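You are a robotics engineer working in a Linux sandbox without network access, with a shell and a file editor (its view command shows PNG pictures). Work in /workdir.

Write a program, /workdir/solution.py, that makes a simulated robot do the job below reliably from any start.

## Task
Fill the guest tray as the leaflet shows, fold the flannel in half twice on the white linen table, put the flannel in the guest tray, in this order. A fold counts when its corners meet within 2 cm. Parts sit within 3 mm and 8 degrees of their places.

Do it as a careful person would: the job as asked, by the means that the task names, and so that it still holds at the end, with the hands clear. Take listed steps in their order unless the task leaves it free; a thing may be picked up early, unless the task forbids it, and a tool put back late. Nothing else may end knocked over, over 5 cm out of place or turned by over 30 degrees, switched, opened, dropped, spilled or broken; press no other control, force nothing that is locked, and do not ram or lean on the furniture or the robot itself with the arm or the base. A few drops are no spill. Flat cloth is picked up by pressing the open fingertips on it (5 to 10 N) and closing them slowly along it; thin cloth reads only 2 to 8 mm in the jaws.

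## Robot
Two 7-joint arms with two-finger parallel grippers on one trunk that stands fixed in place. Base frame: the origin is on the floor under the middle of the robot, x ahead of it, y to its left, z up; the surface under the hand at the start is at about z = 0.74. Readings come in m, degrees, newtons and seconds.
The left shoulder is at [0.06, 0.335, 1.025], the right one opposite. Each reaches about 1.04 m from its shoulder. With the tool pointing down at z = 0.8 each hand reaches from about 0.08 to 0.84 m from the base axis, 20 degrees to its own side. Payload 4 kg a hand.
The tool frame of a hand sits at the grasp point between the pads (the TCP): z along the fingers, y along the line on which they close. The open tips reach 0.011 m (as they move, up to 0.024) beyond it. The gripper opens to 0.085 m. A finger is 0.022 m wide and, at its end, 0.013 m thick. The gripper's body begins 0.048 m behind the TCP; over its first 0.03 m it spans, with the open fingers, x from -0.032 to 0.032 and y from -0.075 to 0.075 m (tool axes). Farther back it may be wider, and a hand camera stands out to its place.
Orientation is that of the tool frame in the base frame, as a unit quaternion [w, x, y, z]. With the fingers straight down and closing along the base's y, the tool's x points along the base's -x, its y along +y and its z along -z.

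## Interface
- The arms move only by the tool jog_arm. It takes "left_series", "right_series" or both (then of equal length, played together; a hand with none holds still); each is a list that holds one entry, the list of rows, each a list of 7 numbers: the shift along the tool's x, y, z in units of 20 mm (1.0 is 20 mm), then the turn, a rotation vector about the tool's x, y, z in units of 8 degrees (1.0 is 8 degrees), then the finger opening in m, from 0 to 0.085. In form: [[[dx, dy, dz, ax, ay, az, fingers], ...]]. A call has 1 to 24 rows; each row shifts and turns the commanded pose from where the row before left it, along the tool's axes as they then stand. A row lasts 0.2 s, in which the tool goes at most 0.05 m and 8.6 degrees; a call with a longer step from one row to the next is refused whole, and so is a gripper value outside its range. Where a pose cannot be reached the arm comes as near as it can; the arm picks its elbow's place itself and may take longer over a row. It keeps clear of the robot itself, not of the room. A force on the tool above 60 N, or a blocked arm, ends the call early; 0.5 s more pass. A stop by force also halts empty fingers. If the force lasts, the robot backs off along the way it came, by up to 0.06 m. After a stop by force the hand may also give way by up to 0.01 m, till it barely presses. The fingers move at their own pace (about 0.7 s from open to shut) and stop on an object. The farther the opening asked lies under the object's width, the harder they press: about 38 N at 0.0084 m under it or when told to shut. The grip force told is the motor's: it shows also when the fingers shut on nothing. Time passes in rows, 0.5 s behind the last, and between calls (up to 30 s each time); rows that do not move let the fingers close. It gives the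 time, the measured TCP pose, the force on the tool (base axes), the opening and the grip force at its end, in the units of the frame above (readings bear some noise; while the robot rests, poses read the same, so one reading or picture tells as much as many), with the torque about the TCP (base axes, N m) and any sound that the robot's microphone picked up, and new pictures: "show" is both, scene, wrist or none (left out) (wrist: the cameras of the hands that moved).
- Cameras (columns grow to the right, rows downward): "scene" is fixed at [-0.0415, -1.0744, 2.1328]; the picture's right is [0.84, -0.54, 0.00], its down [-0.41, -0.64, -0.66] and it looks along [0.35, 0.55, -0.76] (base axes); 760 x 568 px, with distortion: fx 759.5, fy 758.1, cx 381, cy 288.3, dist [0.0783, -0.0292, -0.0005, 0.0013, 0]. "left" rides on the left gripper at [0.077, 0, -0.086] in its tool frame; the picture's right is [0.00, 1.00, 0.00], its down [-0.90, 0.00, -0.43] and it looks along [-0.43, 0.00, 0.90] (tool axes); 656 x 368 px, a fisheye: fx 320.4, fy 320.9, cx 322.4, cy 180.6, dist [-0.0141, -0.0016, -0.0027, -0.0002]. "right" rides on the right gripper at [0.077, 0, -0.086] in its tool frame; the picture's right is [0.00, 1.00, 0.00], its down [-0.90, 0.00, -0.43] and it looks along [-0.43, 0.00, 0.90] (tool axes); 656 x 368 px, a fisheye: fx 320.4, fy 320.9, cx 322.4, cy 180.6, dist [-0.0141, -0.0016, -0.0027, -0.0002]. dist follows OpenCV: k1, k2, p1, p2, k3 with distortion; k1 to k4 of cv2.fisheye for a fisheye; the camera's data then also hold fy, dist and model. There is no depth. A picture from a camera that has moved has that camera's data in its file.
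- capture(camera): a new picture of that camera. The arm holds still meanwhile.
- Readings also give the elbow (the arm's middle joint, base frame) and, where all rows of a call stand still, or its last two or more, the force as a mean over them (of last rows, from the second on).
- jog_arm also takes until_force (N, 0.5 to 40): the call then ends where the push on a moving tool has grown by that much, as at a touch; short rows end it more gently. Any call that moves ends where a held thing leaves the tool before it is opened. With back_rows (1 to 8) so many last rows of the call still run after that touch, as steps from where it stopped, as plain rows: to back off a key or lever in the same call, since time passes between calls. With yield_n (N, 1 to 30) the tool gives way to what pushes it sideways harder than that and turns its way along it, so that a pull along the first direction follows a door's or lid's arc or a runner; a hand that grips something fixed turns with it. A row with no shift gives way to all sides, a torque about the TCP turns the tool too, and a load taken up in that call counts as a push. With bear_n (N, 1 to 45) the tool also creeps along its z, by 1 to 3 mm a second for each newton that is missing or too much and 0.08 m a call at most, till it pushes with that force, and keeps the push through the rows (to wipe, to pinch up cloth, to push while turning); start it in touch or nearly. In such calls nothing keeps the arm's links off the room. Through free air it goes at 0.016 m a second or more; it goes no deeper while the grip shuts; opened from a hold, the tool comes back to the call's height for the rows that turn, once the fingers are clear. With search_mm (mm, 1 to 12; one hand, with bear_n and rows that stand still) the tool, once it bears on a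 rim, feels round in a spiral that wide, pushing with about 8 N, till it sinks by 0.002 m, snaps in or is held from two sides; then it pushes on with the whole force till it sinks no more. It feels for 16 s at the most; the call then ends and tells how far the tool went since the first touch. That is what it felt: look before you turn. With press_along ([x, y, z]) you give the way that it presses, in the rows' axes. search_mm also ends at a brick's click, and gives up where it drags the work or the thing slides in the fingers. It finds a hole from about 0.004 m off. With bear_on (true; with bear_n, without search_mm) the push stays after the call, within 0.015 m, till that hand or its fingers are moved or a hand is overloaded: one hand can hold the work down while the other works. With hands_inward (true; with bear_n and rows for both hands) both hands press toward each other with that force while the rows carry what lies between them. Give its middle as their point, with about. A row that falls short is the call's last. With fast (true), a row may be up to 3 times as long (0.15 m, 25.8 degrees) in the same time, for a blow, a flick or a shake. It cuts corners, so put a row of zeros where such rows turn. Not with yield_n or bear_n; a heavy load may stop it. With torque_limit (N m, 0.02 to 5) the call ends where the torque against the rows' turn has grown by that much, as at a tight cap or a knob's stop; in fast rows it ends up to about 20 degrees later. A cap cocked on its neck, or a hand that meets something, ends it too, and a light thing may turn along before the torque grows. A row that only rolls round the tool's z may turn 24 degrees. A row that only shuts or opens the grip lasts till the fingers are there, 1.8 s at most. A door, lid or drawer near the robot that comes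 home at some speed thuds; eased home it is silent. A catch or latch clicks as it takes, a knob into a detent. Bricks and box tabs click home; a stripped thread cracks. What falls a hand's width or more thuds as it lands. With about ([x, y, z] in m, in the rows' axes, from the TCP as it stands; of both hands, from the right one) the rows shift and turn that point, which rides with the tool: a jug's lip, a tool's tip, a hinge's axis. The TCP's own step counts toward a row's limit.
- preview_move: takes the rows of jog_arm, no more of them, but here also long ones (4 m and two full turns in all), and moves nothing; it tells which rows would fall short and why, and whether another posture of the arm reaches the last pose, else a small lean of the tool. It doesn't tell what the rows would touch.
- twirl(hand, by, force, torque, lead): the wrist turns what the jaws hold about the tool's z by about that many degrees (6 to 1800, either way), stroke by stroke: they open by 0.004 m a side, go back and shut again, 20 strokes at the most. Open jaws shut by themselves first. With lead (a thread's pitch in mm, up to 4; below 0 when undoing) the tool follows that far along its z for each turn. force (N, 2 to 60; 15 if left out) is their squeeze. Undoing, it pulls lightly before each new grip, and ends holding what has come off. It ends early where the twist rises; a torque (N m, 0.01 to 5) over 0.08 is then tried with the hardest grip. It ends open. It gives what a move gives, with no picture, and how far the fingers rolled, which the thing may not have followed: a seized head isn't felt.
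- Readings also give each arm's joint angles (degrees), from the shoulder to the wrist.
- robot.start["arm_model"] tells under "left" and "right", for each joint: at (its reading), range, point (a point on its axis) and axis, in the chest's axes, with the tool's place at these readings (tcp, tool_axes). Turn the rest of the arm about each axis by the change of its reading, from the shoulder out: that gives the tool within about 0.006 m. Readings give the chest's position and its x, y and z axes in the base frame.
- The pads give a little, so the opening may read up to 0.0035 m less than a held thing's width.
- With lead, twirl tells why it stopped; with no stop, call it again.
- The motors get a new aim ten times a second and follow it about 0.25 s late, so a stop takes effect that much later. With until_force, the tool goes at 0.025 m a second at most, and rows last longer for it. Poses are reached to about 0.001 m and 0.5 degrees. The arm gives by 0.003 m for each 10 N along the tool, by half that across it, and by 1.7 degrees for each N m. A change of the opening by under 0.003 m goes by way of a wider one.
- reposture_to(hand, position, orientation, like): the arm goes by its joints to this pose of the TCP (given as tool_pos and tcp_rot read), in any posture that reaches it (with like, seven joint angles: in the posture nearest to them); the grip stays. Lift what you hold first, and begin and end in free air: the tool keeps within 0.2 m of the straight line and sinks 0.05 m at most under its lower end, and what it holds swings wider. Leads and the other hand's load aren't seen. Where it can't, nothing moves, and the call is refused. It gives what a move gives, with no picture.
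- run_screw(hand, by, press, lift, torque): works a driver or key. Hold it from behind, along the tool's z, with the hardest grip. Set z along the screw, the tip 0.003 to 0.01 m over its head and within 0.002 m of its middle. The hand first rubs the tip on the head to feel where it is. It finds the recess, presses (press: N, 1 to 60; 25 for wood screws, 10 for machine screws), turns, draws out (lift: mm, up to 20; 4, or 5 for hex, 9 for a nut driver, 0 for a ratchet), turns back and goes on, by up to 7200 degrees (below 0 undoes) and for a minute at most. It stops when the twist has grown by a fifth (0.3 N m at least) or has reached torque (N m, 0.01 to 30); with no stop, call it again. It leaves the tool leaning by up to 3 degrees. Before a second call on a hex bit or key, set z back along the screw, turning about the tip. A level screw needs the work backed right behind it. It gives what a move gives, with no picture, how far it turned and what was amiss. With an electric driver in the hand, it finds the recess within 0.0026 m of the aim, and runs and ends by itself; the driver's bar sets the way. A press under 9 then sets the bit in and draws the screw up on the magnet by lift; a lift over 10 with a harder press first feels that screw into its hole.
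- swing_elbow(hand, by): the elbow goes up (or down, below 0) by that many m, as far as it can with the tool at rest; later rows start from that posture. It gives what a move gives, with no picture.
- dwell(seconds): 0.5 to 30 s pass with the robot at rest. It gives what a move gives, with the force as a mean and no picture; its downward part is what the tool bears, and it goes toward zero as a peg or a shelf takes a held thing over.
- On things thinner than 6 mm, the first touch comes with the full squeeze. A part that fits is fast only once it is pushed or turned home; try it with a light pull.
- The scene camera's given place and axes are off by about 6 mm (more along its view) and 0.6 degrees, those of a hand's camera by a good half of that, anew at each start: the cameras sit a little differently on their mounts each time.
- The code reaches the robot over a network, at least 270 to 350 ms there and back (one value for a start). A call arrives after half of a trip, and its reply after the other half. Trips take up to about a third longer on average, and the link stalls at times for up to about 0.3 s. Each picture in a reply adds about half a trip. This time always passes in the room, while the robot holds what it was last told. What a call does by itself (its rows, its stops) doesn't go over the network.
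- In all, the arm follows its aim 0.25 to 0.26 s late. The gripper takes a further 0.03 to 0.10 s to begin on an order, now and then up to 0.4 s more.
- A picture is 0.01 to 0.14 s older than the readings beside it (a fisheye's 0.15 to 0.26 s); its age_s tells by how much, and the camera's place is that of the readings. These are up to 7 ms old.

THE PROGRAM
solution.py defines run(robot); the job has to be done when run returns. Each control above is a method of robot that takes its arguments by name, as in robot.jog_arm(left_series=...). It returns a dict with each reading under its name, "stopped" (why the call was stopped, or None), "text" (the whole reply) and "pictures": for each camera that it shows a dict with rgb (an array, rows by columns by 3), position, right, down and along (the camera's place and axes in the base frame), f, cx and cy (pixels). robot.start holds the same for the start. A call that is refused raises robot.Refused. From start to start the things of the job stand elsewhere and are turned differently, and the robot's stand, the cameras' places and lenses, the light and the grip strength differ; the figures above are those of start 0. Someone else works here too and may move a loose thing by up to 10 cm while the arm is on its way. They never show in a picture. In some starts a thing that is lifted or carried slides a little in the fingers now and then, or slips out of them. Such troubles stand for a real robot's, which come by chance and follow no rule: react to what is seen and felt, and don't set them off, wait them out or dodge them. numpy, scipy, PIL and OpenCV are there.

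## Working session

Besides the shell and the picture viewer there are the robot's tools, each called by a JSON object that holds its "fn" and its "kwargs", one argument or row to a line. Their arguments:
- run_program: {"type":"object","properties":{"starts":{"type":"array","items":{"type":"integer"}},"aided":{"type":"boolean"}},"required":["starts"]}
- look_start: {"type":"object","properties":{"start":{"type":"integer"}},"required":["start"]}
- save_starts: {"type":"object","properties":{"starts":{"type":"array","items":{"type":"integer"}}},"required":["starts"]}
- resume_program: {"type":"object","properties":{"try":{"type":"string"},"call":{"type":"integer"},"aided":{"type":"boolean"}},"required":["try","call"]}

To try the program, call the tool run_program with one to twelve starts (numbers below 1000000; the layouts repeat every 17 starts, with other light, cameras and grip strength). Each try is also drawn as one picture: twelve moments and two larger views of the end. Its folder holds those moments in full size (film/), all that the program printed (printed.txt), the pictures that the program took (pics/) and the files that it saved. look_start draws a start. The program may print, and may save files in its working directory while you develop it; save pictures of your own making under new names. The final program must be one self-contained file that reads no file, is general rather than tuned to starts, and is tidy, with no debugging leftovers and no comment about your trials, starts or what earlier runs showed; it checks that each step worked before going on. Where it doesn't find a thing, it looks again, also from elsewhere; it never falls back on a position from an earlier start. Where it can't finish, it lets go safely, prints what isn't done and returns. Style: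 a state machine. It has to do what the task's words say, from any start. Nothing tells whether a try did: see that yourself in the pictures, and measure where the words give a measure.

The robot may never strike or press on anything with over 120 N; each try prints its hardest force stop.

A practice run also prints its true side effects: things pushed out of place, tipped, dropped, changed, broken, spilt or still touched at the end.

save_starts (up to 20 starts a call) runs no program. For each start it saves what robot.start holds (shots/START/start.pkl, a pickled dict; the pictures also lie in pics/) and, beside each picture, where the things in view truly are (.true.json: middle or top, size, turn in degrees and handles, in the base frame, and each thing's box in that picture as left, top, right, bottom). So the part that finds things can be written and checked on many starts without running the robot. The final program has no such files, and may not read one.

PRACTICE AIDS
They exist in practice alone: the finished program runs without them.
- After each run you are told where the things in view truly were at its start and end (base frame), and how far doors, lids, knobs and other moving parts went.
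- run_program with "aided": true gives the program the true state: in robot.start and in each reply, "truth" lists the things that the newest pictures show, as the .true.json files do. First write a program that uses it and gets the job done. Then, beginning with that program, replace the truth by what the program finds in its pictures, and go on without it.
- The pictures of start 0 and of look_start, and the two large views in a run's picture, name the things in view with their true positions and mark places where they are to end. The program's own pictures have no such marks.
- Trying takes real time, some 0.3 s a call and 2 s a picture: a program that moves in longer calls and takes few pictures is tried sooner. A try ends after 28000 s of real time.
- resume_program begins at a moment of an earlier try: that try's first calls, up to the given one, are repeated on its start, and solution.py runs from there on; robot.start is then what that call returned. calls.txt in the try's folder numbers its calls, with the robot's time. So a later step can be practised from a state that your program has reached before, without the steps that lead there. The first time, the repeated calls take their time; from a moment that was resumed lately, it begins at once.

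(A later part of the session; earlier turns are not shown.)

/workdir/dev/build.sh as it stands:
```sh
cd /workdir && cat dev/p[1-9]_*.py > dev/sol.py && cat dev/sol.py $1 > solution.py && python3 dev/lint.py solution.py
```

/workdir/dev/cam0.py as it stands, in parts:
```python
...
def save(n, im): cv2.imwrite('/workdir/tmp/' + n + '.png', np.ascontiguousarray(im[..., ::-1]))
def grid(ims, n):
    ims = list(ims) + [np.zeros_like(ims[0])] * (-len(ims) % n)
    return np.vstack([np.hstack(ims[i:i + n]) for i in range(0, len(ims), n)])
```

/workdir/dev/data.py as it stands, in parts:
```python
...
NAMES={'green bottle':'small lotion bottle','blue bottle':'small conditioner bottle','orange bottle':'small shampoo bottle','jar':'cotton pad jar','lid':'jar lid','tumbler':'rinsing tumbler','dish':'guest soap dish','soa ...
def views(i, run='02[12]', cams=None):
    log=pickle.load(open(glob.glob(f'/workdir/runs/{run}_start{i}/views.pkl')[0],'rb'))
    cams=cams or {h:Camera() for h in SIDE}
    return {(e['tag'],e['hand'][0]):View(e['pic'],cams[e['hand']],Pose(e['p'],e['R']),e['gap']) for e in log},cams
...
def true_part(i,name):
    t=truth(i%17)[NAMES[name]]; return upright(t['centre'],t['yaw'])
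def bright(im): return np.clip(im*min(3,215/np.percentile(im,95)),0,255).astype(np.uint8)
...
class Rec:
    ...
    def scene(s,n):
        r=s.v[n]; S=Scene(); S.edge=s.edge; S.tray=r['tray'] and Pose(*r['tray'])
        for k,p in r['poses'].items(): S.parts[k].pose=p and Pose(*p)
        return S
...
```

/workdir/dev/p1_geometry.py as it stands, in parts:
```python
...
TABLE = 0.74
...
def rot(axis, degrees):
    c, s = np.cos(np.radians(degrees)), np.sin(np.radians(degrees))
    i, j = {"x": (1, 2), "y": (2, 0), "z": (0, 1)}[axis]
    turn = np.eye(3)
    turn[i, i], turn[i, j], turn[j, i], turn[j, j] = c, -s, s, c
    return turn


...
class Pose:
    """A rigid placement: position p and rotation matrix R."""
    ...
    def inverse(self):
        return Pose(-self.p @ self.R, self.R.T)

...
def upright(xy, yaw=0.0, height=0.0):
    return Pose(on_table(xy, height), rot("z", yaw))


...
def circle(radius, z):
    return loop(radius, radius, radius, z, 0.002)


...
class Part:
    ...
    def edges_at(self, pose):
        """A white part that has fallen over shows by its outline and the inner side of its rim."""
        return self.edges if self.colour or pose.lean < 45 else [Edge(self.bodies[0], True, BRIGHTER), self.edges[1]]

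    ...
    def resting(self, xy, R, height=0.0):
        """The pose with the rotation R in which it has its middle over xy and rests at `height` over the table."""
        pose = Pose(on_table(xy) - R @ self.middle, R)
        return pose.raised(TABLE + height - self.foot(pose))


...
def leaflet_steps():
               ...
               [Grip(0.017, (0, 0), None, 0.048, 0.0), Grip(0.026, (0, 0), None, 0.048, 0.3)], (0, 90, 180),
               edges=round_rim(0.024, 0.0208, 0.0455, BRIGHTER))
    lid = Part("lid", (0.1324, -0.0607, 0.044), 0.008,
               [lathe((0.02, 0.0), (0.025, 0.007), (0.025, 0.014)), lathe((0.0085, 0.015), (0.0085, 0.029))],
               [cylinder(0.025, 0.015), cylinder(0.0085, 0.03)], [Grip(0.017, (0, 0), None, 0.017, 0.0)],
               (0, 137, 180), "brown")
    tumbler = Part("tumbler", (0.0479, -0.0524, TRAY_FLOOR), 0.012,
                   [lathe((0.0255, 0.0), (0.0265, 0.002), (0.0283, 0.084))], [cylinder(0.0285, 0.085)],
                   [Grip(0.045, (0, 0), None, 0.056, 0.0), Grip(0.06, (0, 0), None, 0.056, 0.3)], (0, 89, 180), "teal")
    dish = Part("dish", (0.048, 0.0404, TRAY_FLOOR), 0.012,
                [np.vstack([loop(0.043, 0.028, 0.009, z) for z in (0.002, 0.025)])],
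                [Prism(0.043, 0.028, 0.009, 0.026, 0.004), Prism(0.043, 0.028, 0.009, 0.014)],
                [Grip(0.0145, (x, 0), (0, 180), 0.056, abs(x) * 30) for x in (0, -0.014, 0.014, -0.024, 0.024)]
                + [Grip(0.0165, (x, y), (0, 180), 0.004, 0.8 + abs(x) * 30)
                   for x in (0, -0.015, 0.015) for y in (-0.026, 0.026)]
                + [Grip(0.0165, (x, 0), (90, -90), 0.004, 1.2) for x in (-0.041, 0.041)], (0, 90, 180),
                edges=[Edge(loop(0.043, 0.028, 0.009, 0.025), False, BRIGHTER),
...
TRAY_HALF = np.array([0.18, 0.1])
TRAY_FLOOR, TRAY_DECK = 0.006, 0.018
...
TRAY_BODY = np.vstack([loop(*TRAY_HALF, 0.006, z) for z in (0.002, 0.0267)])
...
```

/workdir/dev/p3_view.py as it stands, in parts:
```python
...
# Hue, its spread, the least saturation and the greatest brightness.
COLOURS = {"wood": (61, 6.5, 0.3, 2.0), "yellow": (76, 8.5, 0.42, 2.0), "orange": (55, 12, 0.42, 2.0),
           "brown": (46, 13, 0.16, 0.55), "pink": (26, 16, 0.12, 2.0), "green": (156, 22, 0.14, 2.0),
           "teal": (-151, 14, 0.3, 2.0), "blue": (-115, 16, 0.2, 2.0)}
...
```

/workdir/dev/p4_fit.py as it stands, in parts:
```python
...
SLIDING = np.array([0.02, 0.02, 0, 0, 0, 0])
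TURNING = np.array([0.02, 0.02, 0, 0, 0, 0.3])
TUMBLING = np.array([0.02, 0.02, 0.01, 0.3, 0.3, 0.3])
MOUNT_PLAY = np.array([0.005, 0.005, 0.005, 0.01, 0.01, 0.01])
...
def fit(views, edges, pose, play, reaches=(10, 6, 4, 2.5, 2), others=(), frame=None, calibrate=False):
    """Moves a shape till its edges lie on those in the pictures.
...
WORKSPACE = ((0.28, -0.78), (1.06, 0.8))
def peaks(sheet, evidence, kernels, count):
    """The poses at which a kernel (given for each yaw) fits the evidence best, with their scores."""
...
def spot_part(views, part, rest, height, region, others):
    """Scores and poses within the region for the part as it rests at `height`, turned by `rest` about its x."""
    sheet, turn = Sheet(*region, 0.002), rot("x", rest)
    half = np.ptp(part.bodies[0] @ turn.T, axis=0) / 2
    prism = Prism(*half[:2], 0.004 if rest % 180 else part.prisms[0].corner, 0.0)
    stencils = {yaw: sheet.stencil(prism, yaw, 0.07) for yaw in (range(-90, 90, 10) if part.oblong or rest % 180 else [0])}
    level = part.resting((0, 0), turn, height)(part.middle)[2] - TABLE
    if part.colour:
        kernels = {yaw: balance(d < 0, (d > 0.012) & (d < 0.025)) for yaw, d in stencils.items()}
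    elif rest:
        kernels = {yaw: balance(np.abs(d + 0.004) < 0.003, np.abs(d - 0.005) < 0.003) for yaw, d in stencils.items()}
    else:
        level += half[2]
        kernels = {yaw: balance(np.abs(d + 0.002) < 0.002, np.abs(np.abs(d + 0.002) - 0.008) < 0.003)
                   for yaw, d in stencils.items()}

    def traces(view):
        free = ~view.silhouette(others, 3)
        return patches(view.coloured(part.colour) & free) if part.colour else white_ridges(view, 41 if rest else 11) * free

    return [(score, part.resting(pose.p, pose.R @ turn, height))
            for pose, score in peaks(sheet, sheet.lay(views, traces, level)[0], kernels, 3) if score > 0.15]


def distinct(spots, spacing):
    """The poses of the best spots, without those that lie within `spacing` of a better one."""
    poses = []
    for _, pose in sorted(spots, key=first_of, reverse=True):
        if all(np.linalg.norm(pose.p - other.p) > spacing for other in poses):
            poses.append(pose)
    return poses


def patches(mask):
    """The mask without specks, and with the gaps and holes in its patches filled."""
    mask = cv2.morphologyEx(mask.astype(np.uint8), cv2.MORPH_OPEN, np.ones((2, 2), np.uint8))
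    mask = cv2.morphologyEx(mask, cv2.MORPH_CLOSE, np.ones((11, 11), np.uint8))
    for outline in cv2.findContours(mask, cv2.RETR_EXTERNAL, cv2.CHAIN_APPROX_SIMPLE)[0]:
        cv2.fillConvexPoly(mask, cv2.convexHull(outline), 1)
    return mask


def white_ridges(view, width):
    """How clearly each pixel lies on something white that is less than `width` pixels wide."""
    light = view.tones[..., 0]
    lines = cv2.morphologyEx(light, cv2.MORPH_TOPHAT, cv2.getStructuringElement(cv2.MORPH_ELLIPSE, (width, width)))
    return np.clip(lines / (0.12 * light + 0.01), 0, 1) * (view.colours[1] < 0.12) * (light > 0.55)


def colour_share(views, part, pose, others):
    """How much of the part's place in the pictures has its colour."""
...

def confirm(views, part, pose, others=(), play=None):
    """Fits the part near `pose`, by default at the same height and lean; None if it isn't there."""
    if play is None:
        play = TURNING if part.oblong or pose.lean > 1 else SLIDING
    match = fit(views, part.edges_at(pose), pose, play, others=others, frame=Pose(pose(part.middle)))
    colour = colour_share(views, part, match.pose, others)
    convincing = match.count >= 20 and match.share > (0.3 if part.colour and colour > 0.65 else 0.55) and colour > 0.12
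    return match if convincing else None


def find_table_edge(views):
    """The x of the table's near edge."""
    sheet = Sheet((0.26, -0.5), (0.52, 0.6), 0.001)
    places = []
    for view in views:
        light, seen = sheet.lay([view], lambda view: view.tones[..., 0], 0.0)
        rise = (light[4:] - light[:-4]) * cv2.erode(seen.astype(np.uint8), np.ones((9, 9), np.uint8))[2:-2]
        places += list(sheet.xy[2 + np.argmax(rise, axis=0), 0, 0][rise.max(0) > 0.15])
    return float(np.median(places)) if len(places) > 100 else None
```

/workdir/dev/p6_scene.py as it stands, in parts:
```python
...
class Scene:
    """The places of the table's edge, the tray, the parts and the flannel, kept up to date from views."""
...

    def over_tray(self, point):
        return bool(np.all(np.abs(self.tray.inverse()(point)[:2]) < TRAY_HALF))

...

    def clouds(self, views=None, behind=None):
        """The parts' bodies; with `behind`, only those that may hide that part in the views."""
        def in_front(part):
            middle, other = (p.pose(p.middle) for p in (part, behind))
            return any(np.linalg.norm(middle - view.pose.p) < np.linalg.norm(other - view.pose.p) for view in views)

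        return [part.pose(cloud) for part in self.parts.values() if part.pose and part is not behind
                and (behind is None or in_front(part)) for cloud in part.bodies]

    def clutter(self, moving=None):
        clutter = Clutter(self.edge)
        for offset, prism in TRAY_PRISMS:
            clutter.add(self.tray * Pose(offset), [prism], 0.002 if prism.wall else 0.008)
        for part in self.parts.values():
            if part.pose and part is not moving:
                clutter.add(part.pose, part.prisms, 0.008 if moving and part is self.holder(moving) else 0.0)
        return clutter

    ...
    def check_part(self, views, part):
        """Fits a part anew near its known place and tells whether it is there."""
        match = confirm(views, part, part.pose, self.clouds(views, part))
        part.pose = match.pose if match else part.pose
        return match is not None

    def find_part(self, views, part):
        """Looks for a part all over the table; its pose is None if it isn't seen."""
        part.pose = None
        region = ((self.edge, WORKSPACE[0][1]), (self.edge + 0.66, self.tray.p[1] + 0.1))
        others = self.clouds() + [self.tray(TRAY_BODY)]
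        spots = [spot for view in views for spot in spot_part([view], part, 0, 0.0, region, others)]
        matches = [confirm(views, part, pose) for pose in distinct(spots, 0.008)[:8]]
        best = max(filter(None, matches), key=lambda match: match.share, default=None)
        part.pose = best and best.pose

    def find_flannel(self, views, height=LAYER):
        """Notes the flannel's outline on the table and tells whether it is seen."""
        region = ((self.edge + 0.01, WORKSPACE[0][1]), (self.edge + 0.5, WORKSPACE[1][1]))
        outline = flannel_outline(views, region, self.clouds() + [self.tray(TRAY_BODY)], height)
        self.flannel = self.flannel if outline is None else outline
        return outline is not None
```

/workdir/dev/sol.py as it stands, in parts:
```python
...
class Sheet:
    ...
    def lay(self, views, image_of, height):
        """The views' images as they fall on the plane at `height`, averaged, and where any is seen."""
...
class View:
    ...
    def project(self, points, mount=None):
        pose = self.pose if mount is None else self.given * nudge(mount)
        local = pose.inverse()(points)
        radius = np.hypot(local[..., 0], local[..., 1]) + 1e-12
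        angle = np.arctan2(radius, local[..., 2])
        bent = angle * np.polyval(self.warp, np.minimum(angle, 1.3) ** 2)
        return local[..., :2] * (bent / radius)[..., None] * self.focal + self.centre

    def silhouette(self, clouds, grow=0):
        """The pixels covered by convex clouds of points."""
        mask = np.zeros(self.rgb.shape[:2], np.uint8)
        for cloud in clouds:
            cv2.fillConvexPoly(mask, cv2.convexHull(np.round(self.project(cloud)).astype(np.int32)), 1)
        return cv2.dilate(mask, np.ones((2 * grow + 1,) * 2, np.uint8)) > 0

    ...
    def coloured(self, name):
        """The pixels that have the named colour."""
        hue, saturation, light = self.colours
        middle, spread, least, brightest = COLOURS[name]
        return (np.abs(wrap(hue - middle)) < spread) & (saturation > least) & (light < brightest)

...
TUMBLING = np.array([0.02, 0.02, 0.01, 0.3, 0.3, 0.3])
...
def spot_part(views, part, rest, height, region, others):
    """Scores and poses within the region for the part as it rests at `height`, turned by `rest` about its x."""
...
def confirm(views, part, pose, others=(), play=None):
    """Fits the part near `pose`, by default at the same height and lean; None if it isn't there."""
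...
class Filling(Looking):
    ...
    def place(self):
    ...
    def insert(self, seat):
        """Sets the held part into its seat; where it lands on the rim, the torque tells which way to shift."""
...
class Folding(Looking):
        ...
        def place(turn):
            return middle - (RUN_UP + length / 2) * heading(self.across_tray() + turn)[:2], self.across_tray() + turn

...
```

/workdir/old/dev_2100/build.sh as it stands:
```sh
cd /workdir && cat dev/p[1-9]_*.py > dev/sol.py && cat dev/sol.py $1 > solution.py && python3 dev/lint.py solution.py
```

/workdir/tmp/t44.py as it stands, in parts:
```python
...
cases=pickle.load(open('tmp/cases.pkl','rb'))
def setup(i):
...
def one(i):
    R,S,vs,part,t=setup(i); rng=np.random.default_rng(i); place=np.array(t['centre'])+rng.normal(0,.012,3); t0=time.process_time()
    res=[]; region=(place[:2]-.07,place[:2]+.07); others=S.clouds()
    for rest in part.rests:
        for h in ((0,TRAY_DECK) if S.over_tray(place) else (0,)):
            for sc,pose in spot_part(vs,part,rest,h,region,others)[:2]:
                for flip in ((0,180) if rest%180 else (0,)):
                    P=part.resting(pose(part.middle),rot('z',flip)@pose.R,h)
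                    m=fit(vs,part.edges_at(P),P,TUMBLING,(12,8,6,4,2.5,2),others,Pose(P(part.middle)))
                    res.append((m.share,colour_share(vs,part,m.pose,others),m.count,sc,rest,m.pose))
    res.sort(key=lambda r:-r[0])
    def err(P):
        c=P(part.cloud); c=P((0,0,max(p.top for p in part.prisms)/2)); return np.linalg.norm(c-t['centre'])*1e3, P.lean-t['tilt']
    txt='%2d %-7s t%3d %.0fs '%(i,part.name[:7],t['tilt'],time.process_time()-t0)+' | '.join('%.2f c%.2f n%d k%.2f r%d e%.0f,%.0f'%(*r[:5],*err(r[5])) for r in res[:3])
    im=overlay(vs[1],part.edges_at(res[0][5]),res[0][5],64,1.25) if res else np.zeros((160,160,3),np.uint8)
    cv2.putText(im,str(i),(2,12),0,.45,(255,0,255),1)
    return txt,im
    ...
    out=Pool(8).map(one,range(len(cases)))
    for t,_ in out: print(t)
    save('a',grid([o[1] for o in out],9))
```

View /workdir/tmp/a.png

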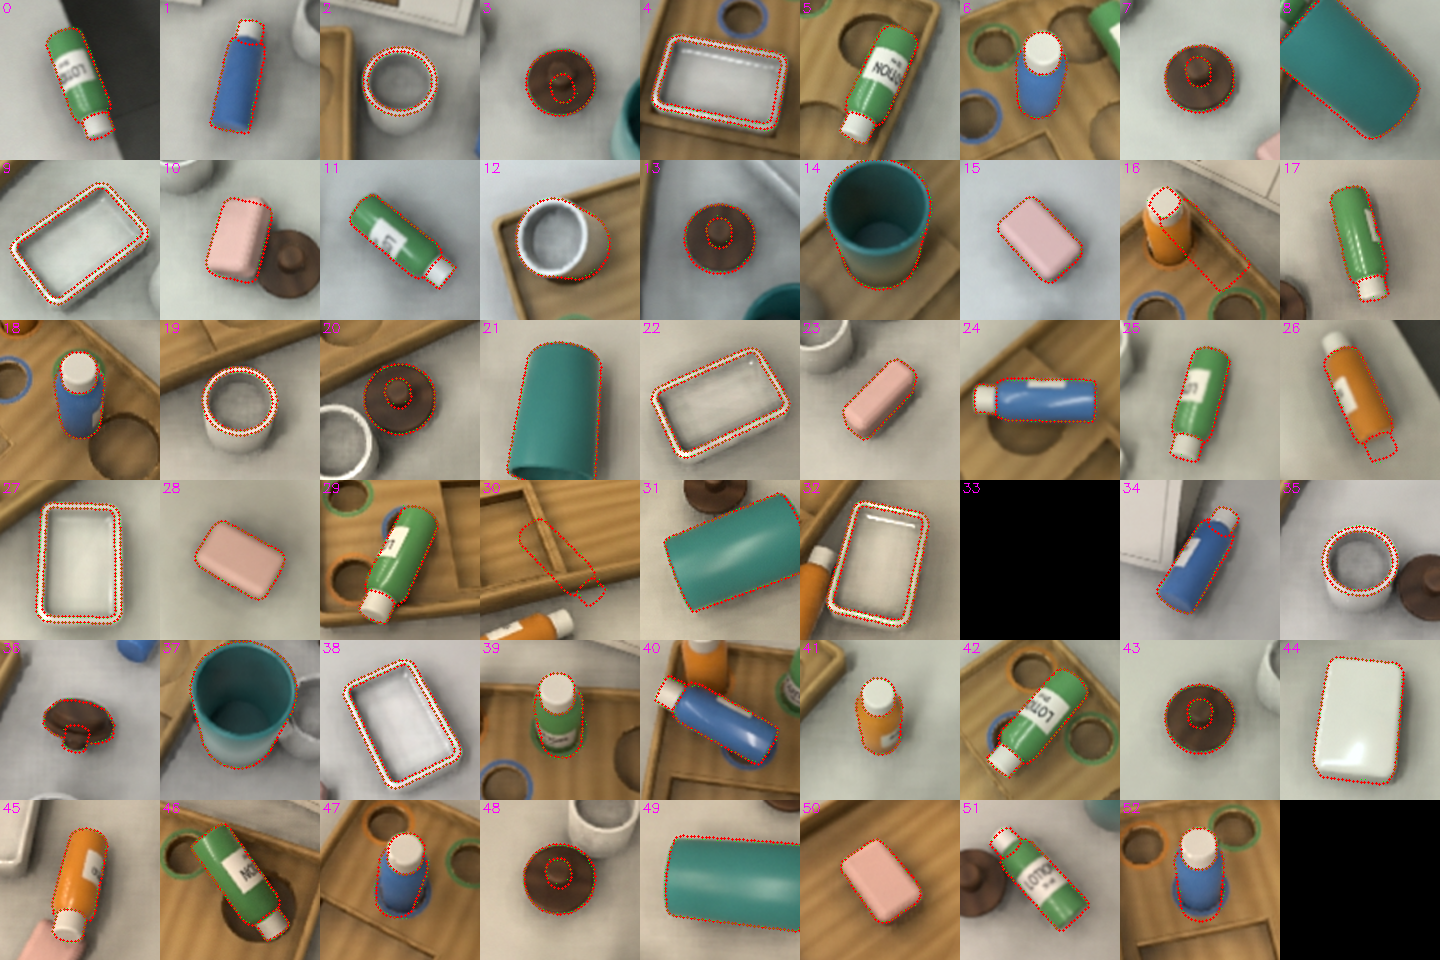

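```bash
cd /workdir; python3 - <<'E'
p='dev/p3_view.py'; s=open(p).read()
s=s.replace('''"orange": (55, 12, 0.42, 2.0),
           "brown": (46, 13, 0.16, 0.55)''','''"orange": (53, 7, 0.55, 2.0),
           "brown": (45, 10, 0.16, 0.55)''')
open(p,'w').write(s)
p='dev/p6_scene.py'; s=open(p).read()
a=s.index('    def clouds('); b=s.index('    def clutter')
s=s[:a]+'''    def clouds(self):
        """The bodies of the parts whose places are known."""
        return [part.pose(cloud) for part in self.parts.values() if part.pose for cloud in part.bodies]

    def before(self, views, part, pose):
        """The bodies of the other parts that may hide a part at `pose` in the views."""
        def nearer(other):
            return any(np.linalg.norm(other.pose(other.middle) - view.pose.p) < np.linalg.norm(pose(part.middle) - view.pose.p)
                       for view in views)

        return [other.pose(cloud) for other in self.parts.values() if other.pose and other is not part and nearer(other)
                for cloud in other.bodies]

'''+s[b:]
s=s.replace("self.clouds(views, part))","self.before(views, part, part.pose))")
s=s.replace('''    def find_flannel(''','''    def recognise(self, views, part, place):
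        """Tells from close views whether the part is near `place`, in whatever pose, and notes that pose."""
        part.pose, options = None, []
        region, others = (place[:2] - 0.07, place[:2] + 0.07), [] if part.colour else self.clouds()
        heights = {0.0} | ({TRAY_FLOOR, TRAY_DECK, part.seat[2]} if self.over_tray(place, 0.02) else set())
        for rest, height in product(part.rests, heights):
            for (_, spot), flip in product(spot_part(views, part, rest, height, region, others)[:2], (0, 180)[:1 + bool(rest % 180)]):
                pose = part.resting(spot(part.middle), rot("z", flip) @ spot.R, height)
                for play, bonus in ((None, 0.08), (TUMBLING, 0.0)):
                    match = confirm(views, part, pose, self.before(views, part, pose), play)
                    if match:
                        options.append((match.share + bonus + 0.08 * (match.pose.lean < 45), match.pose))
        score, pose = max(options, key=first_of, default=(0.0, None))
        part.pose = pose if score > 0.6 else None
        self.options = sorted(options, key=first_of, reverse=True)
        return part.pose is not None

    def find_flannel(''')
s=s.replace('''    def over_tray(self, point):
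        return bool(np.all(np.abs(self.tray.inverse()(point)[:2]) < TRAY_HALF))''','''    def over_tray(self, point, margin=0.0):
        return bool(np.all(np.abs(self.tray.inverse()(point)[:2]) < TRAY_HALF + margin))''')
open(p,'w').write(s)
E
sh dev/build.sh; python3 - <<'E'
s=open('/workdir/tmp/t44.py').read()
a=s.index("    res=[]; region"); b=s.index("    def err")
s=s[:a]+"    S.recognise(vs,part,place); res=[]\n    for sc,P in S.options:\n        if all(np.linalg.norm(P.p-r[1].p)>.005 for r in res): res.append((sc,P))\n"+s[b:]
s=s.replace("'%.2f c%.2f n%d k%.2f r%d e%.0f,%.0f'%(*r[:5],*err(r[5])) for r in res[:3]","'%.2f e%.0f,%.0f'%(r[0],*err(r[1])) for r in res[:2]").replace("res[0][5]","res[0][1]")
s=s.replace("for t,_ in out: print(t)","for a,b in zip(out[::2],out[1::2]+[('',0)]): print('%-58s'%a[0],b[0])").replace("Pool(8)","Pool(2)")
open('/workdir/tmp/t44.py','w').write(s)
E
time python3 tmp/t44.py
```

```text
 0 green b t 90 1s 0.81 e1,0 | 0.69 e16,0                   1 blue bo t 90 1s 0.71 e1,0 | 0.68 e2,-7
 2 jar     t  0 1s 1.08 e0,0                                3 lid     t  0 1s 0.88 e1,0 | 0.77 e10,169
 4 dish    t  0 4s 1.00 e1,1 | 0.68 e2,179                  5 green b t 90 3s 0.92 e0,0 | 0.68 e16,0
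 6 blue bo t  0 3s 1.08 e1,0 | 0.63 e12,0                   7 lid     t  0 1s 0.96 e1,0 | 0.79 e10,173
 8 tumbler t 65 1s 0.47 e4,48 | 0.45 e13,24                 9 dish    t  0 1s 0.96 e1,1
10 soap    t 35 1s 0.80 e4,-29 | 0.49 e3,55                11 green b t 90 1s 0.67 e1,0 | 0.53 e16,0
12 jar     t 25 3s 0.95 e1,-1                              13 lid     t  0 1s 0.85 e1,0 | 0.70 e10,173
14 tumbler t  0 3s 0.93 e1,0                               15 soap    t  0 1s 0.93 e1,0 | 0.33 e0,96
16 orange  t  0 3s 0.92 e1,0 | 0.84 e3,5                   17 green b t 90 1s 0.71 e1,0 | 0.61 e15,0
18 blue bo t  0 3s 1.08 e1,0                               19 jar     t  0 1s 1.10 e1,0 | 0.88 e3,180
20 lid     t  0 4s 1.00 e1,0 | 0.75 e9,177                 21 tumbler t 88 1s 0.92 e2,1 | 0.66 e2,1
22 dish    t  0 1s 0.99 e1,1 | 0.82 e1,180                 23 soap    t 90 1s 0.97 e0,0 | 0.95 e0,0
24 blue bo t 94 3s 0.87 e2,-4 | 0.68 e17,-4                25 green b t 90 1s 0.66 e2,0 | 0.54 e14,0
26 orange  t 90 1s 0.77 e1,0 | 0.64 e16,0                  27 dish    t  0 1s 1.00 e1,1 | 0.80 e2,177
28 soap    t  0 1s 1.09 e1,0 | 0.72 e2,127                 29 green b t 83 3s 0.83 e1,0 | 0.68 e14,13
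30 orange  t 90 3s 0.83 e0,0 | 0.65 e16,0                  31 tumbler t 88 1s 0.82 e2,1 | 0.64 e2,1
32 dish    t  0 1s 0.96 e0,1 | 0.77 e1,178                 33 soap    t  0 1s 0.83 e3,38 | 0.74 e3,141
34 blue bo t 90 1s 0.77 e1,0 | 0.63 e15,0                  35 jar     t  0 1s 1.08 e0,0 | 0.78 e3,179
36 lid     t137 1s 0.62 e2,-6 | 0.52 e2,-137               37 tumbler t  0 1s 0.97 e1,0 | 0.53 e5,178
38 dish    t  0 1s 1.02 e1,0                               39 green b t  0 3s 0.87 e2,2 | 0.72 e6,0
40 blue bo t 83 3s 0.69 e1,-2 | 0.67 e1,7                  41 orange  t  0 1s 1.03 e0,0
42 green b t 90 3s 0.87 e1,0 | 0.73 e15,0                  43 lid     t  0 1s 1.01 e1,0 | 0.82 e9,168
44 dish    t180 1s 0.69 e1,0                               45 orange  t 75 1s 0.84 e1,-2 | 0.60 e17,28
46 green b t111 3s 0.86 e1,-1 | 0.69 e17,-39               47 blue bo t  0 3s 0.73 e3,4 | 0.72 e1,0
48 lid     t  0 1s 0.94 e1,0 | 0.77 e9,170                 49 tumbler t 88 1s 0.85 e1,1 | 0.56 e1,7
50 soap    t  0 3s 0.90 e1,0 | 0.67 e12,0                  51 green b t 90 1s 0.73 e1,0 | 0.64 e14,0
52 blue bo t  0 3s 0.72 e3,5 | 0.69 e1,0                   
real	0m51.715s
user	1m37.093s
sys	0m1.283s
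```

```bash
cd /workdir; python3 - <<'E'
p='dev/p4_fit.py'; s=open(p).read()
a=s.index('def confirm'); b=s.index('def find_table_edge')
s=s[:a]+'''def confirm(views, part, pose, others=(), play=0.0):
    """Fits the part near `pose`, at the same height and lean unless `play` frees them; None if it isn't there."""
    play = play + (TURNING if part.oblong or pose.lean > 1 else SLIDING)
    reaches = (14, 10, 7, 4, 2.5, 2) if play[2] else (10, 6, 4, 2.5, 2)
    match = fit(views, part.edges_at(pose), pose, play, reaches, others, Pose(pose(part.middle)))
    colour = colour_share(views, part, match.pose, others)
    convincing = match.count >= 20 and colour > 0.12 and match.share > (0.6 - 0.45 * colour if part.colour else 0.55)
    return match if convincing else None


'''+s[b:]
s=s.replace("TUMBLING = np.array([0.02, 0.02, 0.01, 0.3, 0.3, 0.3])","RISING = np.array([0, 0, 0.01, 0, 0, 0])\nTIPPING = np.array([0, 0, 0.01, 0.3, 0.3, 0])")
open(p,'w').write(s)
p='dev/p6_scene.py'; s=open(p).read()
s=s.replace("((None, 0.08), (TUMBLING, 0.0))","((0.0, 0.08), (RISING, 0.04), (TIPPING, 0.0))").replace("score > 0.6 else","score > 0.55 else")
s=s.replace('''    def recognise(''','''    def guess_places(self, views, part):
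        """Where the part may have got to, the likeliest place first."""
        region = ((self.edge, WORKSPACE[0][1]), (self.edge + 0.66, self.tray.p[1] + 0.4))
        spots = [(score, Pose(pose(part.middle))) for view, rest in product(views, part.rests)
                 for score, pose in spot_part([view], part, rest, TRAY_FLOOR, region, self.clouds())]
        self.spots = spots
        return [pose.p for pose in distinct(spots, 0.05)]

    def recognise(''')
open(p,'w').write(s)
E
sh dev/build.sh; python3 tmp/t44.py | awk '{print}' | grep "^ 8\|10 soap\|33 soap\|36 lid\|50 soap\|40 blue\|52 blue\|44 dish"; cat > tmp/t45.py <<'E'
import sys; sys.path.insert(0,'dev'); sys.path.insert(0,'tmp')
from t44 import *
def two(i):
    R,S,vs,part,t=setup(i); v=R.view(cases[i][1]); part.pose=None; t0=time.process_time()
    pl=S.guess_places([v],part); d=[np.linalg.norm(p[:2]-t['centre'][:2]) for p in pl]
    k=next((k for k,x in enumerate(d) if x<.04),None); sc=lambda p:max(s for s,P in S.spots if np.allclose(P.p,p))
    return '%d %s:%s(%s/%s)'%(i,part.name[:4],k,'-' if k is None else '%.2f'%sc(pl[k]),next(('%.2f'%sc(p) for p,x in zip(pl,d) if x>.04),'-'))
print(*Pool(2).map(two,range(len(cases))),sep='  ')
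E
time python3 tmp/t45.py
```

```text
 8 tumbler t 65 2s 0.60 e3,51 | 0.48 e5,24                  9 dish    t  0 2s 1.00 e1,0
10 soap    t 35 1s 0.81 e4,-29 | 0.49 e3,55                11 green b t 90 2s 0.67 e1,0 | 0.53 e16,0
32 dish    t  0 2s 0.99 e1,0 | 0.82 e1,180                 33 soap    t  0 1s 0.85 e1,161 | 0.77 e2,38
36 lid     t137 2s 0.65 e8,-88 | 0.63 e2,-5                37 tumbler t  0 2s 0.98 e1,0 | 0.53 e5,179
40 blue bo t 83 5s 0.68 e1,-2 | 0.63 e1,7                  41 orange  t  0 1s 1.03 e0,0
44 dish    t180 2s 0.70 e3,0                               45 orange  t 75 2s 0.85 e1,-2 | 0.59 e17,28
50 soap    t  0 5s 0.90 e1,0 | 0.67 e12,0                  51 green b t 90 2s 0.73 e1,0 | 0.64 e14,0
52 blue bo t  0 4s 0.70 e3,5 | 0.69 e1,0                   
0 gree:None(-/-)  1 blue:0(0.99/-)  2 jar:0(0.94/0.73)  3 lid:0(0.92/0.19)  4 dish:0(0.83/0.76)  5 gree:0(0.89/-)  6 blue:0(0.94/-)  7 lid:0(0.90/-)  8 tumb:0(0.92/-)  9 dish:0(0.60/0.59)  10 soap:0(1.00/-)  11 gree:0(0.97/-)  12 jar:1(0.62/0.63)  13 lid:0(0.81/-)  14 tumb:0(1.00/-)  15 soap:0(0.99/-)  16 oran:0(1.00/0.17)  17 gree:0(0.98/-)  18 blue:0(0.70/-)  19 jar:0(0.86/0.57)  20 lid:0(0.95/-)  21 tumb:0(0.92/-)  22 dish:0(0.73/0.58)  23 soap:0(0.97/-)  24 blue:0(0.98/-)  25 gree:0(0.97/-)  26 oran:None(-/1.00)  27 dish:3(0.53/0.69)  28 soap:0(1.00/-)  29 gree:0(0.94/-)  30 oran:0(0.90/0.51)  31 tumb:0(0.93/-)  32 dish:0(0.69/0.54)  33 soap:None(-/-)  34 blue:0(0.97/-)  35 jar:0(0.75/0.66)  36 lid:0(0.72/-)  37 tumb:0(1.00/-)  38 dish:0(0.70/0.61)  39 gree:0(0.76/-)  40 blue:0(0.98/-)  41 oran:None(-/1.00)  42 gree:0(0.89/-)  43 lid:0(0.93/-)  44 dish:0(0.91/0.74)  45 oran:0(0.90/0.62)  46 gree:0(0.89/-)  47 blue:0(1.00/-)  48 lid:0(0.95/-)  49 tumb:0(0.91/-)  50 soap:0(1.00/-)  51 gree:0(0.83/-)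  52 blue:0(1.00/-)
real	0m30.050s
user	0m57.601s
sys	0m0.976s
```

```bash
cd /workdir; python3 - <<'E'
p='dev/p6_scene.py'; s=open(p).read()
s=s.replace('''        spots = [(score, Pose(pose(part.middle))) for view, rest in product(views, part.rests)
                 for score, pose in spot_part([view], part, rest, TRAY_FLOOR, region, self.clouds())]''','''        spots = [(score, Pose(pose(part.middle))) for rest, height in product(part.rests, (0.0, TRAY_FLOOR))
                 for score, pose in spot_part(views, part, rest, height, region, [] if part.colour else self.clouds())]''')
open(p,'w').write(s)
p='dev/p1_geometry.py'; s=open(p).read()
s=s.replace("(0, 89, 180)","(0, 70, 89, 180)")
open(p,'w').write(s)
E
sh dev/build.sh; cat > tmp/t46.py <<'E'
import sys; sys.path.insert(0,'dev')
from data import *
from multiprocessing import Pool
def one(a):
    run,s=a; R=Rec(run,s); ns=[n for n,r in enumerate(R.v) if r['state']=='search'][-6:] if run=='037' else [0,2,4]
    vs=[R.view(n) for n in ns]; S=R.scene(ns[0]) if run=='037' else Scene(); S.edge=R.edge; S.tray=Pose(*R.d['tray'])
    tr={t['name']:t for n in ns for t in R.v[n]['truth']}; out=[]
    for k,p in S.parts.items(): p.pose=upright(tr[NAMES[k]]['centre'],tr[NAMES[k]]['yaw'],tr[NAMES[k]]['foot_top_z'][0]-TABLE) if NAMES[k] in tr else None
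    for k,p in S.parts.items():
        if p.pose is None: out.append(k[:4]+':unseen'); continue
        P=p.pose; p.pose=None; pl=S.guess_places(vs,p); d=[np.linalg.norm(x[:2]-P.p[:2]) for x in pl]; p.pose=P
        j=next((j for j,x in enumerate(d) if x<.04),None); sc=lambda q:max(s for s,Q in S.spots if np.allclose(Q.p,q))
        f=next((q for q,x in zip(pl,d) if x>.04),None)
        out.append('%s:%s(%s/%s)'%(k[:4],j,'-' if j is None else '%.2f'%sc(pl[j]),'-' if f is None else '%.2f'%sc(f)+('@%.2f,%.2f'%tuple(f[:2]) if j!=0 else '')))
    return '%s '%s+' '.join(out)
print(*Pool(2).map(one,[('037',4)]+[('053',s) for s in (34,35,36,37,39,40,41,42,43,45,47,49)]),sep='\n')
E
time python3 tmp/t46.py
```

```text
4 oran:0(0.91/0.30) gree:0(0.93/-) blue:0(0.92/-) jar:0(0.65/0.49) lid:0(0.93/-) tumb:0(0.77/-) dish:0(0.64/0.50) soap:0(0.99/0.34)
34 oran:1(0.25/0.95@0.72,0.06) gree:0(0.84/-) blue:0(1.00/0.16) jar:2(0.58/0.65@0.90,0.11) lid:0(0.96/0.16) tumb:0(0.88/-) dish:4(0.33/0.58@0.95,0.06) soap:0(0.99/-)
35 oran:0(0.89/0.59) gree:0(0.94/-) blue:0(0.91/-) jar:3(0.54/0.59@0.90,0.11) lid:0(0.93/0.41) tumb:0(0.85/-) dish:2(0.58/0.66@0.51,0.23) soap:0(0.99/-)
36 oran:1(0.63/0.81@0.41,-0.06) gree:0(0.97/-) blue:0(0.96/0.19) jar:0(0.59/0.57) lid:0(0.92/-) tumb:0(0.85/-) dish:0(0.56/0.56) soap:0(0.98/-)
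37 oran:1(0.65/0.97@0.75,0.01) gree:0(0.98/-) blue:0(0.98/0.32) jar:0(0.73/0.66) lid:0(0.97/0.18) tumb:0(0.85/-) dish:1(0.57/0.57@0.88,0.12) soap:0(0.99/-)
39 oran:1(0.76/0.98@0.45,-0.12) gree:0(0.70/-) blue:0(0.90/-) jar:0(0.71/0.61) lid:0(0.96/-) tumb:0(0.88/-) dish:4(0.43/0.61@1.03,0.12) soap:0(1.00/-)
40 oran:1(0.34/0.98@0.48,0.00) gree:0(0.93/-) blue:0(0.98/-) jar:0(0.77/0.58) lid:0(0.97/-) tumb:0(0.99/-) dish:0(0.62/0.59) soap:0(1.00/-)
41 oran:2(0.62/1.00@0.70,0.14) gree:0(0.93/-) blue:0(0.98/0.30) jar:0(0.64/0.58) lid:0(0.93/0.23) tumb:0(0.94/-) dish:3(0.56/0.73@0.54,0.21) soap:0(1.00/-)
42 oran:1(0.85/0.97@0.72,-0.02) gree:0(0.97/-) blue:0(0.95/-) jar:5(0.33/0.59@0.97,0.12) lid:0(0.98/0.28) tumb:0(0.98/-) dish:1(0.68/0.69@0.96,0.10) soap:0(0.99/0.33)
43 oran:1(0.49/0.98@0.72,0.08) gree:0(0.97/-) blue:0(0.93/0.18) jar:0(0.64/0.51) lid:0(0.95/0.19) tumb:0(0.85/-) dish:6(0.49/0.61@0.98,-0.05) soap:0(1.00/-)
45 oran:None(-/0.99@0.45,-0.19) gree:0(0.97/-) blue:0(0.90/-) jar:0(0.70/0.51) lid:0(0.98/0.20) tumb:0(0.96/-) dish:3(0.56/0.61@0.85,-0.29) soap:0(0.99/0.42)
47 oran:2(0.72/0.90@0.73,0.11) gree:0(0.81/-) blue:0(0.96/0.36) jar:0(0.65/0.49) lid:0(0.96/0.19) tumb:0(0.86/-) dish:2(0.51/0.64@0.94,0.13) soap:0(1.00/-)
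49 oran:0(0.99/0.84) gree:0(0.97/-) blue:0(0.83/-) jar:1(0.62/0.66@1.06,0.15) lid:0(0.92/0.68) tumb:0(0.88/-) dish:3(0.51/0.59@1.04,-0.01) soap:0(0.99/-)
real	2m22.132s
user	4m23.116s
sys	0m0.974s
```

```bash
cd /workdir; python3 - <<'E'
p='dev/p4_fit.py'; s=open(p).read()
a=s.index('def patches'); b=s.index('def white_ridges')
s=s[:a]+s[b:]
s=s.replace('''        free = ~view.silhouette(others, 3)
        return patches(view.coloured(part.colour) & free) if part.colour else white_ridges(view, 41 if rest else 11) * free
''','''        if part.colour:
            return view.coloured(part.colour)
        return white_ridges(view, 41 if rest else 11) * ~view.silhouette(others, 3)
''')
s=s.replace('''    return [(score, part.resting(pose.p, pose.R @ turn, height))
            for pose, score in peaks(sheet, sheet.lay(views, traces, level)[0], kernels, 3) if score > 0.15]
''','''    spots = peaks(sheet, sheet.lay(views, traces, level)[0], kernels, 3 if part.colour else 6)
    return [part.resting(spot.p, spot.R @ rot("z", flip) @ turn, height) for spot, score in spots
            if score > max(0.1, spots[0][1] / 3) for flip in ((0, 180) if rest % 180 else (0,))]
''').replace('"""Scores and poses within the region for the part as it rests at `height`, turned by `rest` about its x."""','"""Poses within the region in which the part may rest at `height`, turned by `rest` about its x."""')
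a=s.index('def distinct'); b=s.index('def white_ridges')
s=s[:a]+s[b:]
open(p,'w').write(s)

p='dev/p6_scene.py'; s=open(p).read()
a=s.index('    def find_part('); b=s.index('    def find_flannel(')
s=s[:a]+'''    def region(self):
        """The corners of the part of the table that things may get to."""
        return np.array([(self.edge, WORKSPACE[0][1]), (self.edge + 0.66, self.tray.p[1] + 0.4)])

    def find_standing(self, views, part):
        """Looks for a part that stands on the table, and notes its pose if there is no doubt about it."""
        part.pose = None
        spots = spot_part(views, part, 0, 0.0, self.region(), self.clouds() + [self.tray(TRAY_BODY)])
        matches = [confirm(views, part, spot, self.before(views, part, spot)) for spot in spots if not self.over_tray(spot.p)]
        best = max(filter(None, matches), key=lambda match: match.share, default=None)
        self.matches = matches
        part.pose = best.pose if best and best.share > 0.6 else None

    def sightings(self, views, part, region):
        """The poses, of any kind, in which the part shows in the region: the likeliest first, and one for each place."""
        part.pose, options = None, []
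        tray = self.tray(TRAY_BODY)[:, :2]
        on_tray = np.array([np.maximum(region[0], tray.min(0)), np.minimum(region[1], tray.max(0))])
        supports = {0.0: region}
        if np.all(on_tray[1] > on_tray[0]):
            supports.update(dict.fromkeys((TRAY_FLOOR, TRAY_DECK, part.seat[2]), on_tray))
        for rest, height in product(part.rests, supports):
            for spot in spot_part(views, part, rest, height, supports[height], self.clouds()):
                for play, bonus in ((0.0, 0.08), (RISING, 0.04), (TIPPING, 0.0)):
                    match = confirm(views, part, spot, self.before(views, part, spot), play)
                    if match:
                        options.append((match.share + bonus + 0.08 * (match.pose.lean < 45), match.pose))
        poses = []
        self.options = sorted(options, key=first_of, reverse=True)
        for _, pose in sorted(options, key=first_of, reverse=True):
            if all(np.linalg.norm(pose(part.middle) - other(part.middle)) > 0.05 for other in poses):
                poses.append(pose)
        return poses

'''+s[b:]
open(p,'w').write(s)
E
sh dev/build.sh; cat > tmp/t47.py <<'E'
import sys; sys.path.insert(0,'dev')
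from data import *
from multiprocessing import Pool
def one(a):
    run,s=a; R=Rec(run,s); ns=[0,2,4]
    vs=[R.view(n) for n in ns]; S=Scene(); S.edge=R.edge; S.tray=Pose(*R.d['tray']); out=[]
    for k,p in S.parts.items():
        S.find_standing(vs,p); P=true_part(s,k); ms=[(m.share,np.linalg.norm(m.pose.p-P.p)) for m in S.matches if m]
        g=max([a for a,d in ms if d<.01],default=0); b=max([a for a,d in ms if d>=.01],default=0)
        out.append('%s %.2f%s'%(k[:3],g,'/%.2f'%b if b else '     '))
    return '%s '%s+' '.join(out)
print(*Pool(2).map(one,[('053',s) for s in (34,35,36,37,39,40,41,42,43,45,47,49)]+[('052',s) for s in (18,19,20,22,23,25,26,28,30,32,33,38)]),sep='\n')
E
time python3 tmp/t47.py
```

```text
NO ATTR find_part 1301
NO ATTR find_part 1313
34 ora 0.00      gre 0.80      blu 0.90      jar 0.68      lid 0.81      tum 0.88      dis 0.79      soa 0.81/0.46
35 ora 0.90      gre 0.96      blu 0.92      jar 0.87      lid 0.81      tum 0.80      dis 0.81      soa 0.80/0.34
36 ora 0.86      gre 0.82      blu 0.80      jar 0.81      lid 0.84      tum 0.84/0.41 dis 0.87      soa 0.82     
37 ora 0.95      gre 0.90      blu 0.89      jar 0.94      lid 0.91      tum 0.88      dis 0.89      soa 0.99/0.43
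39 ora 0.81      gre 0.76      blu 0.79      jar 0.71      lid 0.63      tum 0.91/0.47 dis 0.76      soa 0.88     
40 ora 0.98      gre 0.84      blu 0.90      jar 0.92      lid 0.85      tum 0.87      dis 0.96      soa 0.97/0.35
41 ora 0.00      gre 0.90      blu 0.85      jar 0.99      lid 0.86      tum 0.89      dis 0.88      soa 1.00     
42 ora 0.89      gre 0.88      blu 0.79      jar 0.92      lid 0.73      tum 0.90      dis 0.91      soa 0.95     
43 ora 0.89      gre 0.91      blu 0.87      jar 0.90      lid 0.83      tum 0.76      dis 0.80      soa 0.92/0.33
45 ora 0.00      gre 0.84      blu 0.77      jar 0.86      lid 0.89      tum 0.95      dis 0.90      soa 0.90     
47 ora 0.92      gre 0.86      blu 0.83      jar 0.92      lid 0.84      tum 0.84      dis 0.90      soa 0.86/0.39
49 ora 0.87      gre 0.81      blu 0.82      jar 0.59      lid 0.66      tum 0.85      dis 0.88      soa 0.85/0.46
18 ora 0.86      gre 0.85      blu 0.89      jar 0.85      lid 0.76      tum 0.79      dis 0.81      soa 0.79/0.39
19 ora 0.88      gre 0.83      blu 0.92      jar 0.91      lid 0.83      tum 0.82      dis 0.85      soa 0.84     
20 ora 0.87      gre 0.85      blu 0.86      jar 0.82      lid 0.80      tum 0.90      dis 0.84      soa 0.99/0.38
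22 ora 0.92      gre 0.76      blu 0.87      jar 0.97      lid 0.82      tum 0.83      dis 0.92      soa 0.84     
23 ora 0.86      gre 0.87      blu 0.88      jar 0.86      lid 0.81      tum 0.86      dis 0.92      soa 0.94     
25 ora 0.93      gre 0.95      blu 0.87      jar 0.80      lid 0.92      tum 0.89      dis 0.88      soa 0.93     
26 ora 0.84      gre 0.92      blu 0.89      jar 0.89      lid 0.84      tum 0.80      dis 0.91      soa 0.89/0.32
28 ora 0.00      gre 0.88      blu 0.76      jar 0.88      lid 0.85      tum 0.92      dis 0.82      soa 0.86     
30 ora 0.93      gre 0.89      blu 0.90      jar 0.89      lid 0.74      tum 0.72      dis 0.84      soa 0.72/0.45
32 ora 0.94      gre 0.93      blu 0.88      jar 0.85      lid 0.81      tum 0.98      dis 0.94      soa 0.88     
33 ora 0.88      gre 0.94      blu 0.92      jar 0.91      lid 0.89      tum 0.85      dis 0.94      soa 0.88     
38 ora 0.88      gre 0.88      blu 0.88      jar 0.96      lid 0.71      tum 0.97      dis 0.91      soa 0.89     
real	0m40.627s
user	1m17.156s
sys	0m1.666s
```

```bash
cd /workdir; cat > tmp/t48.py <<'E'
import sys; sys.path.insert(0,'dev')
from data import *
ims=[]
for s in (34,41,45):
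    R=Rec('053',s)
    for n in (2,4):
        v=R.view(n); im=bright(v.rgb).copy(); im[v.coloured('orange')]=(255,0,255); c=v.project(true_part(s,'orange bottle')((0,0,.03))); cv2.circle(im,tuple(c.astype(int).tolist()),28,(0,255,0),1); ims.append(im)
save('a',grid(ims,2))
E
python3 tmp/t48.py
```

```text
(no output)
```

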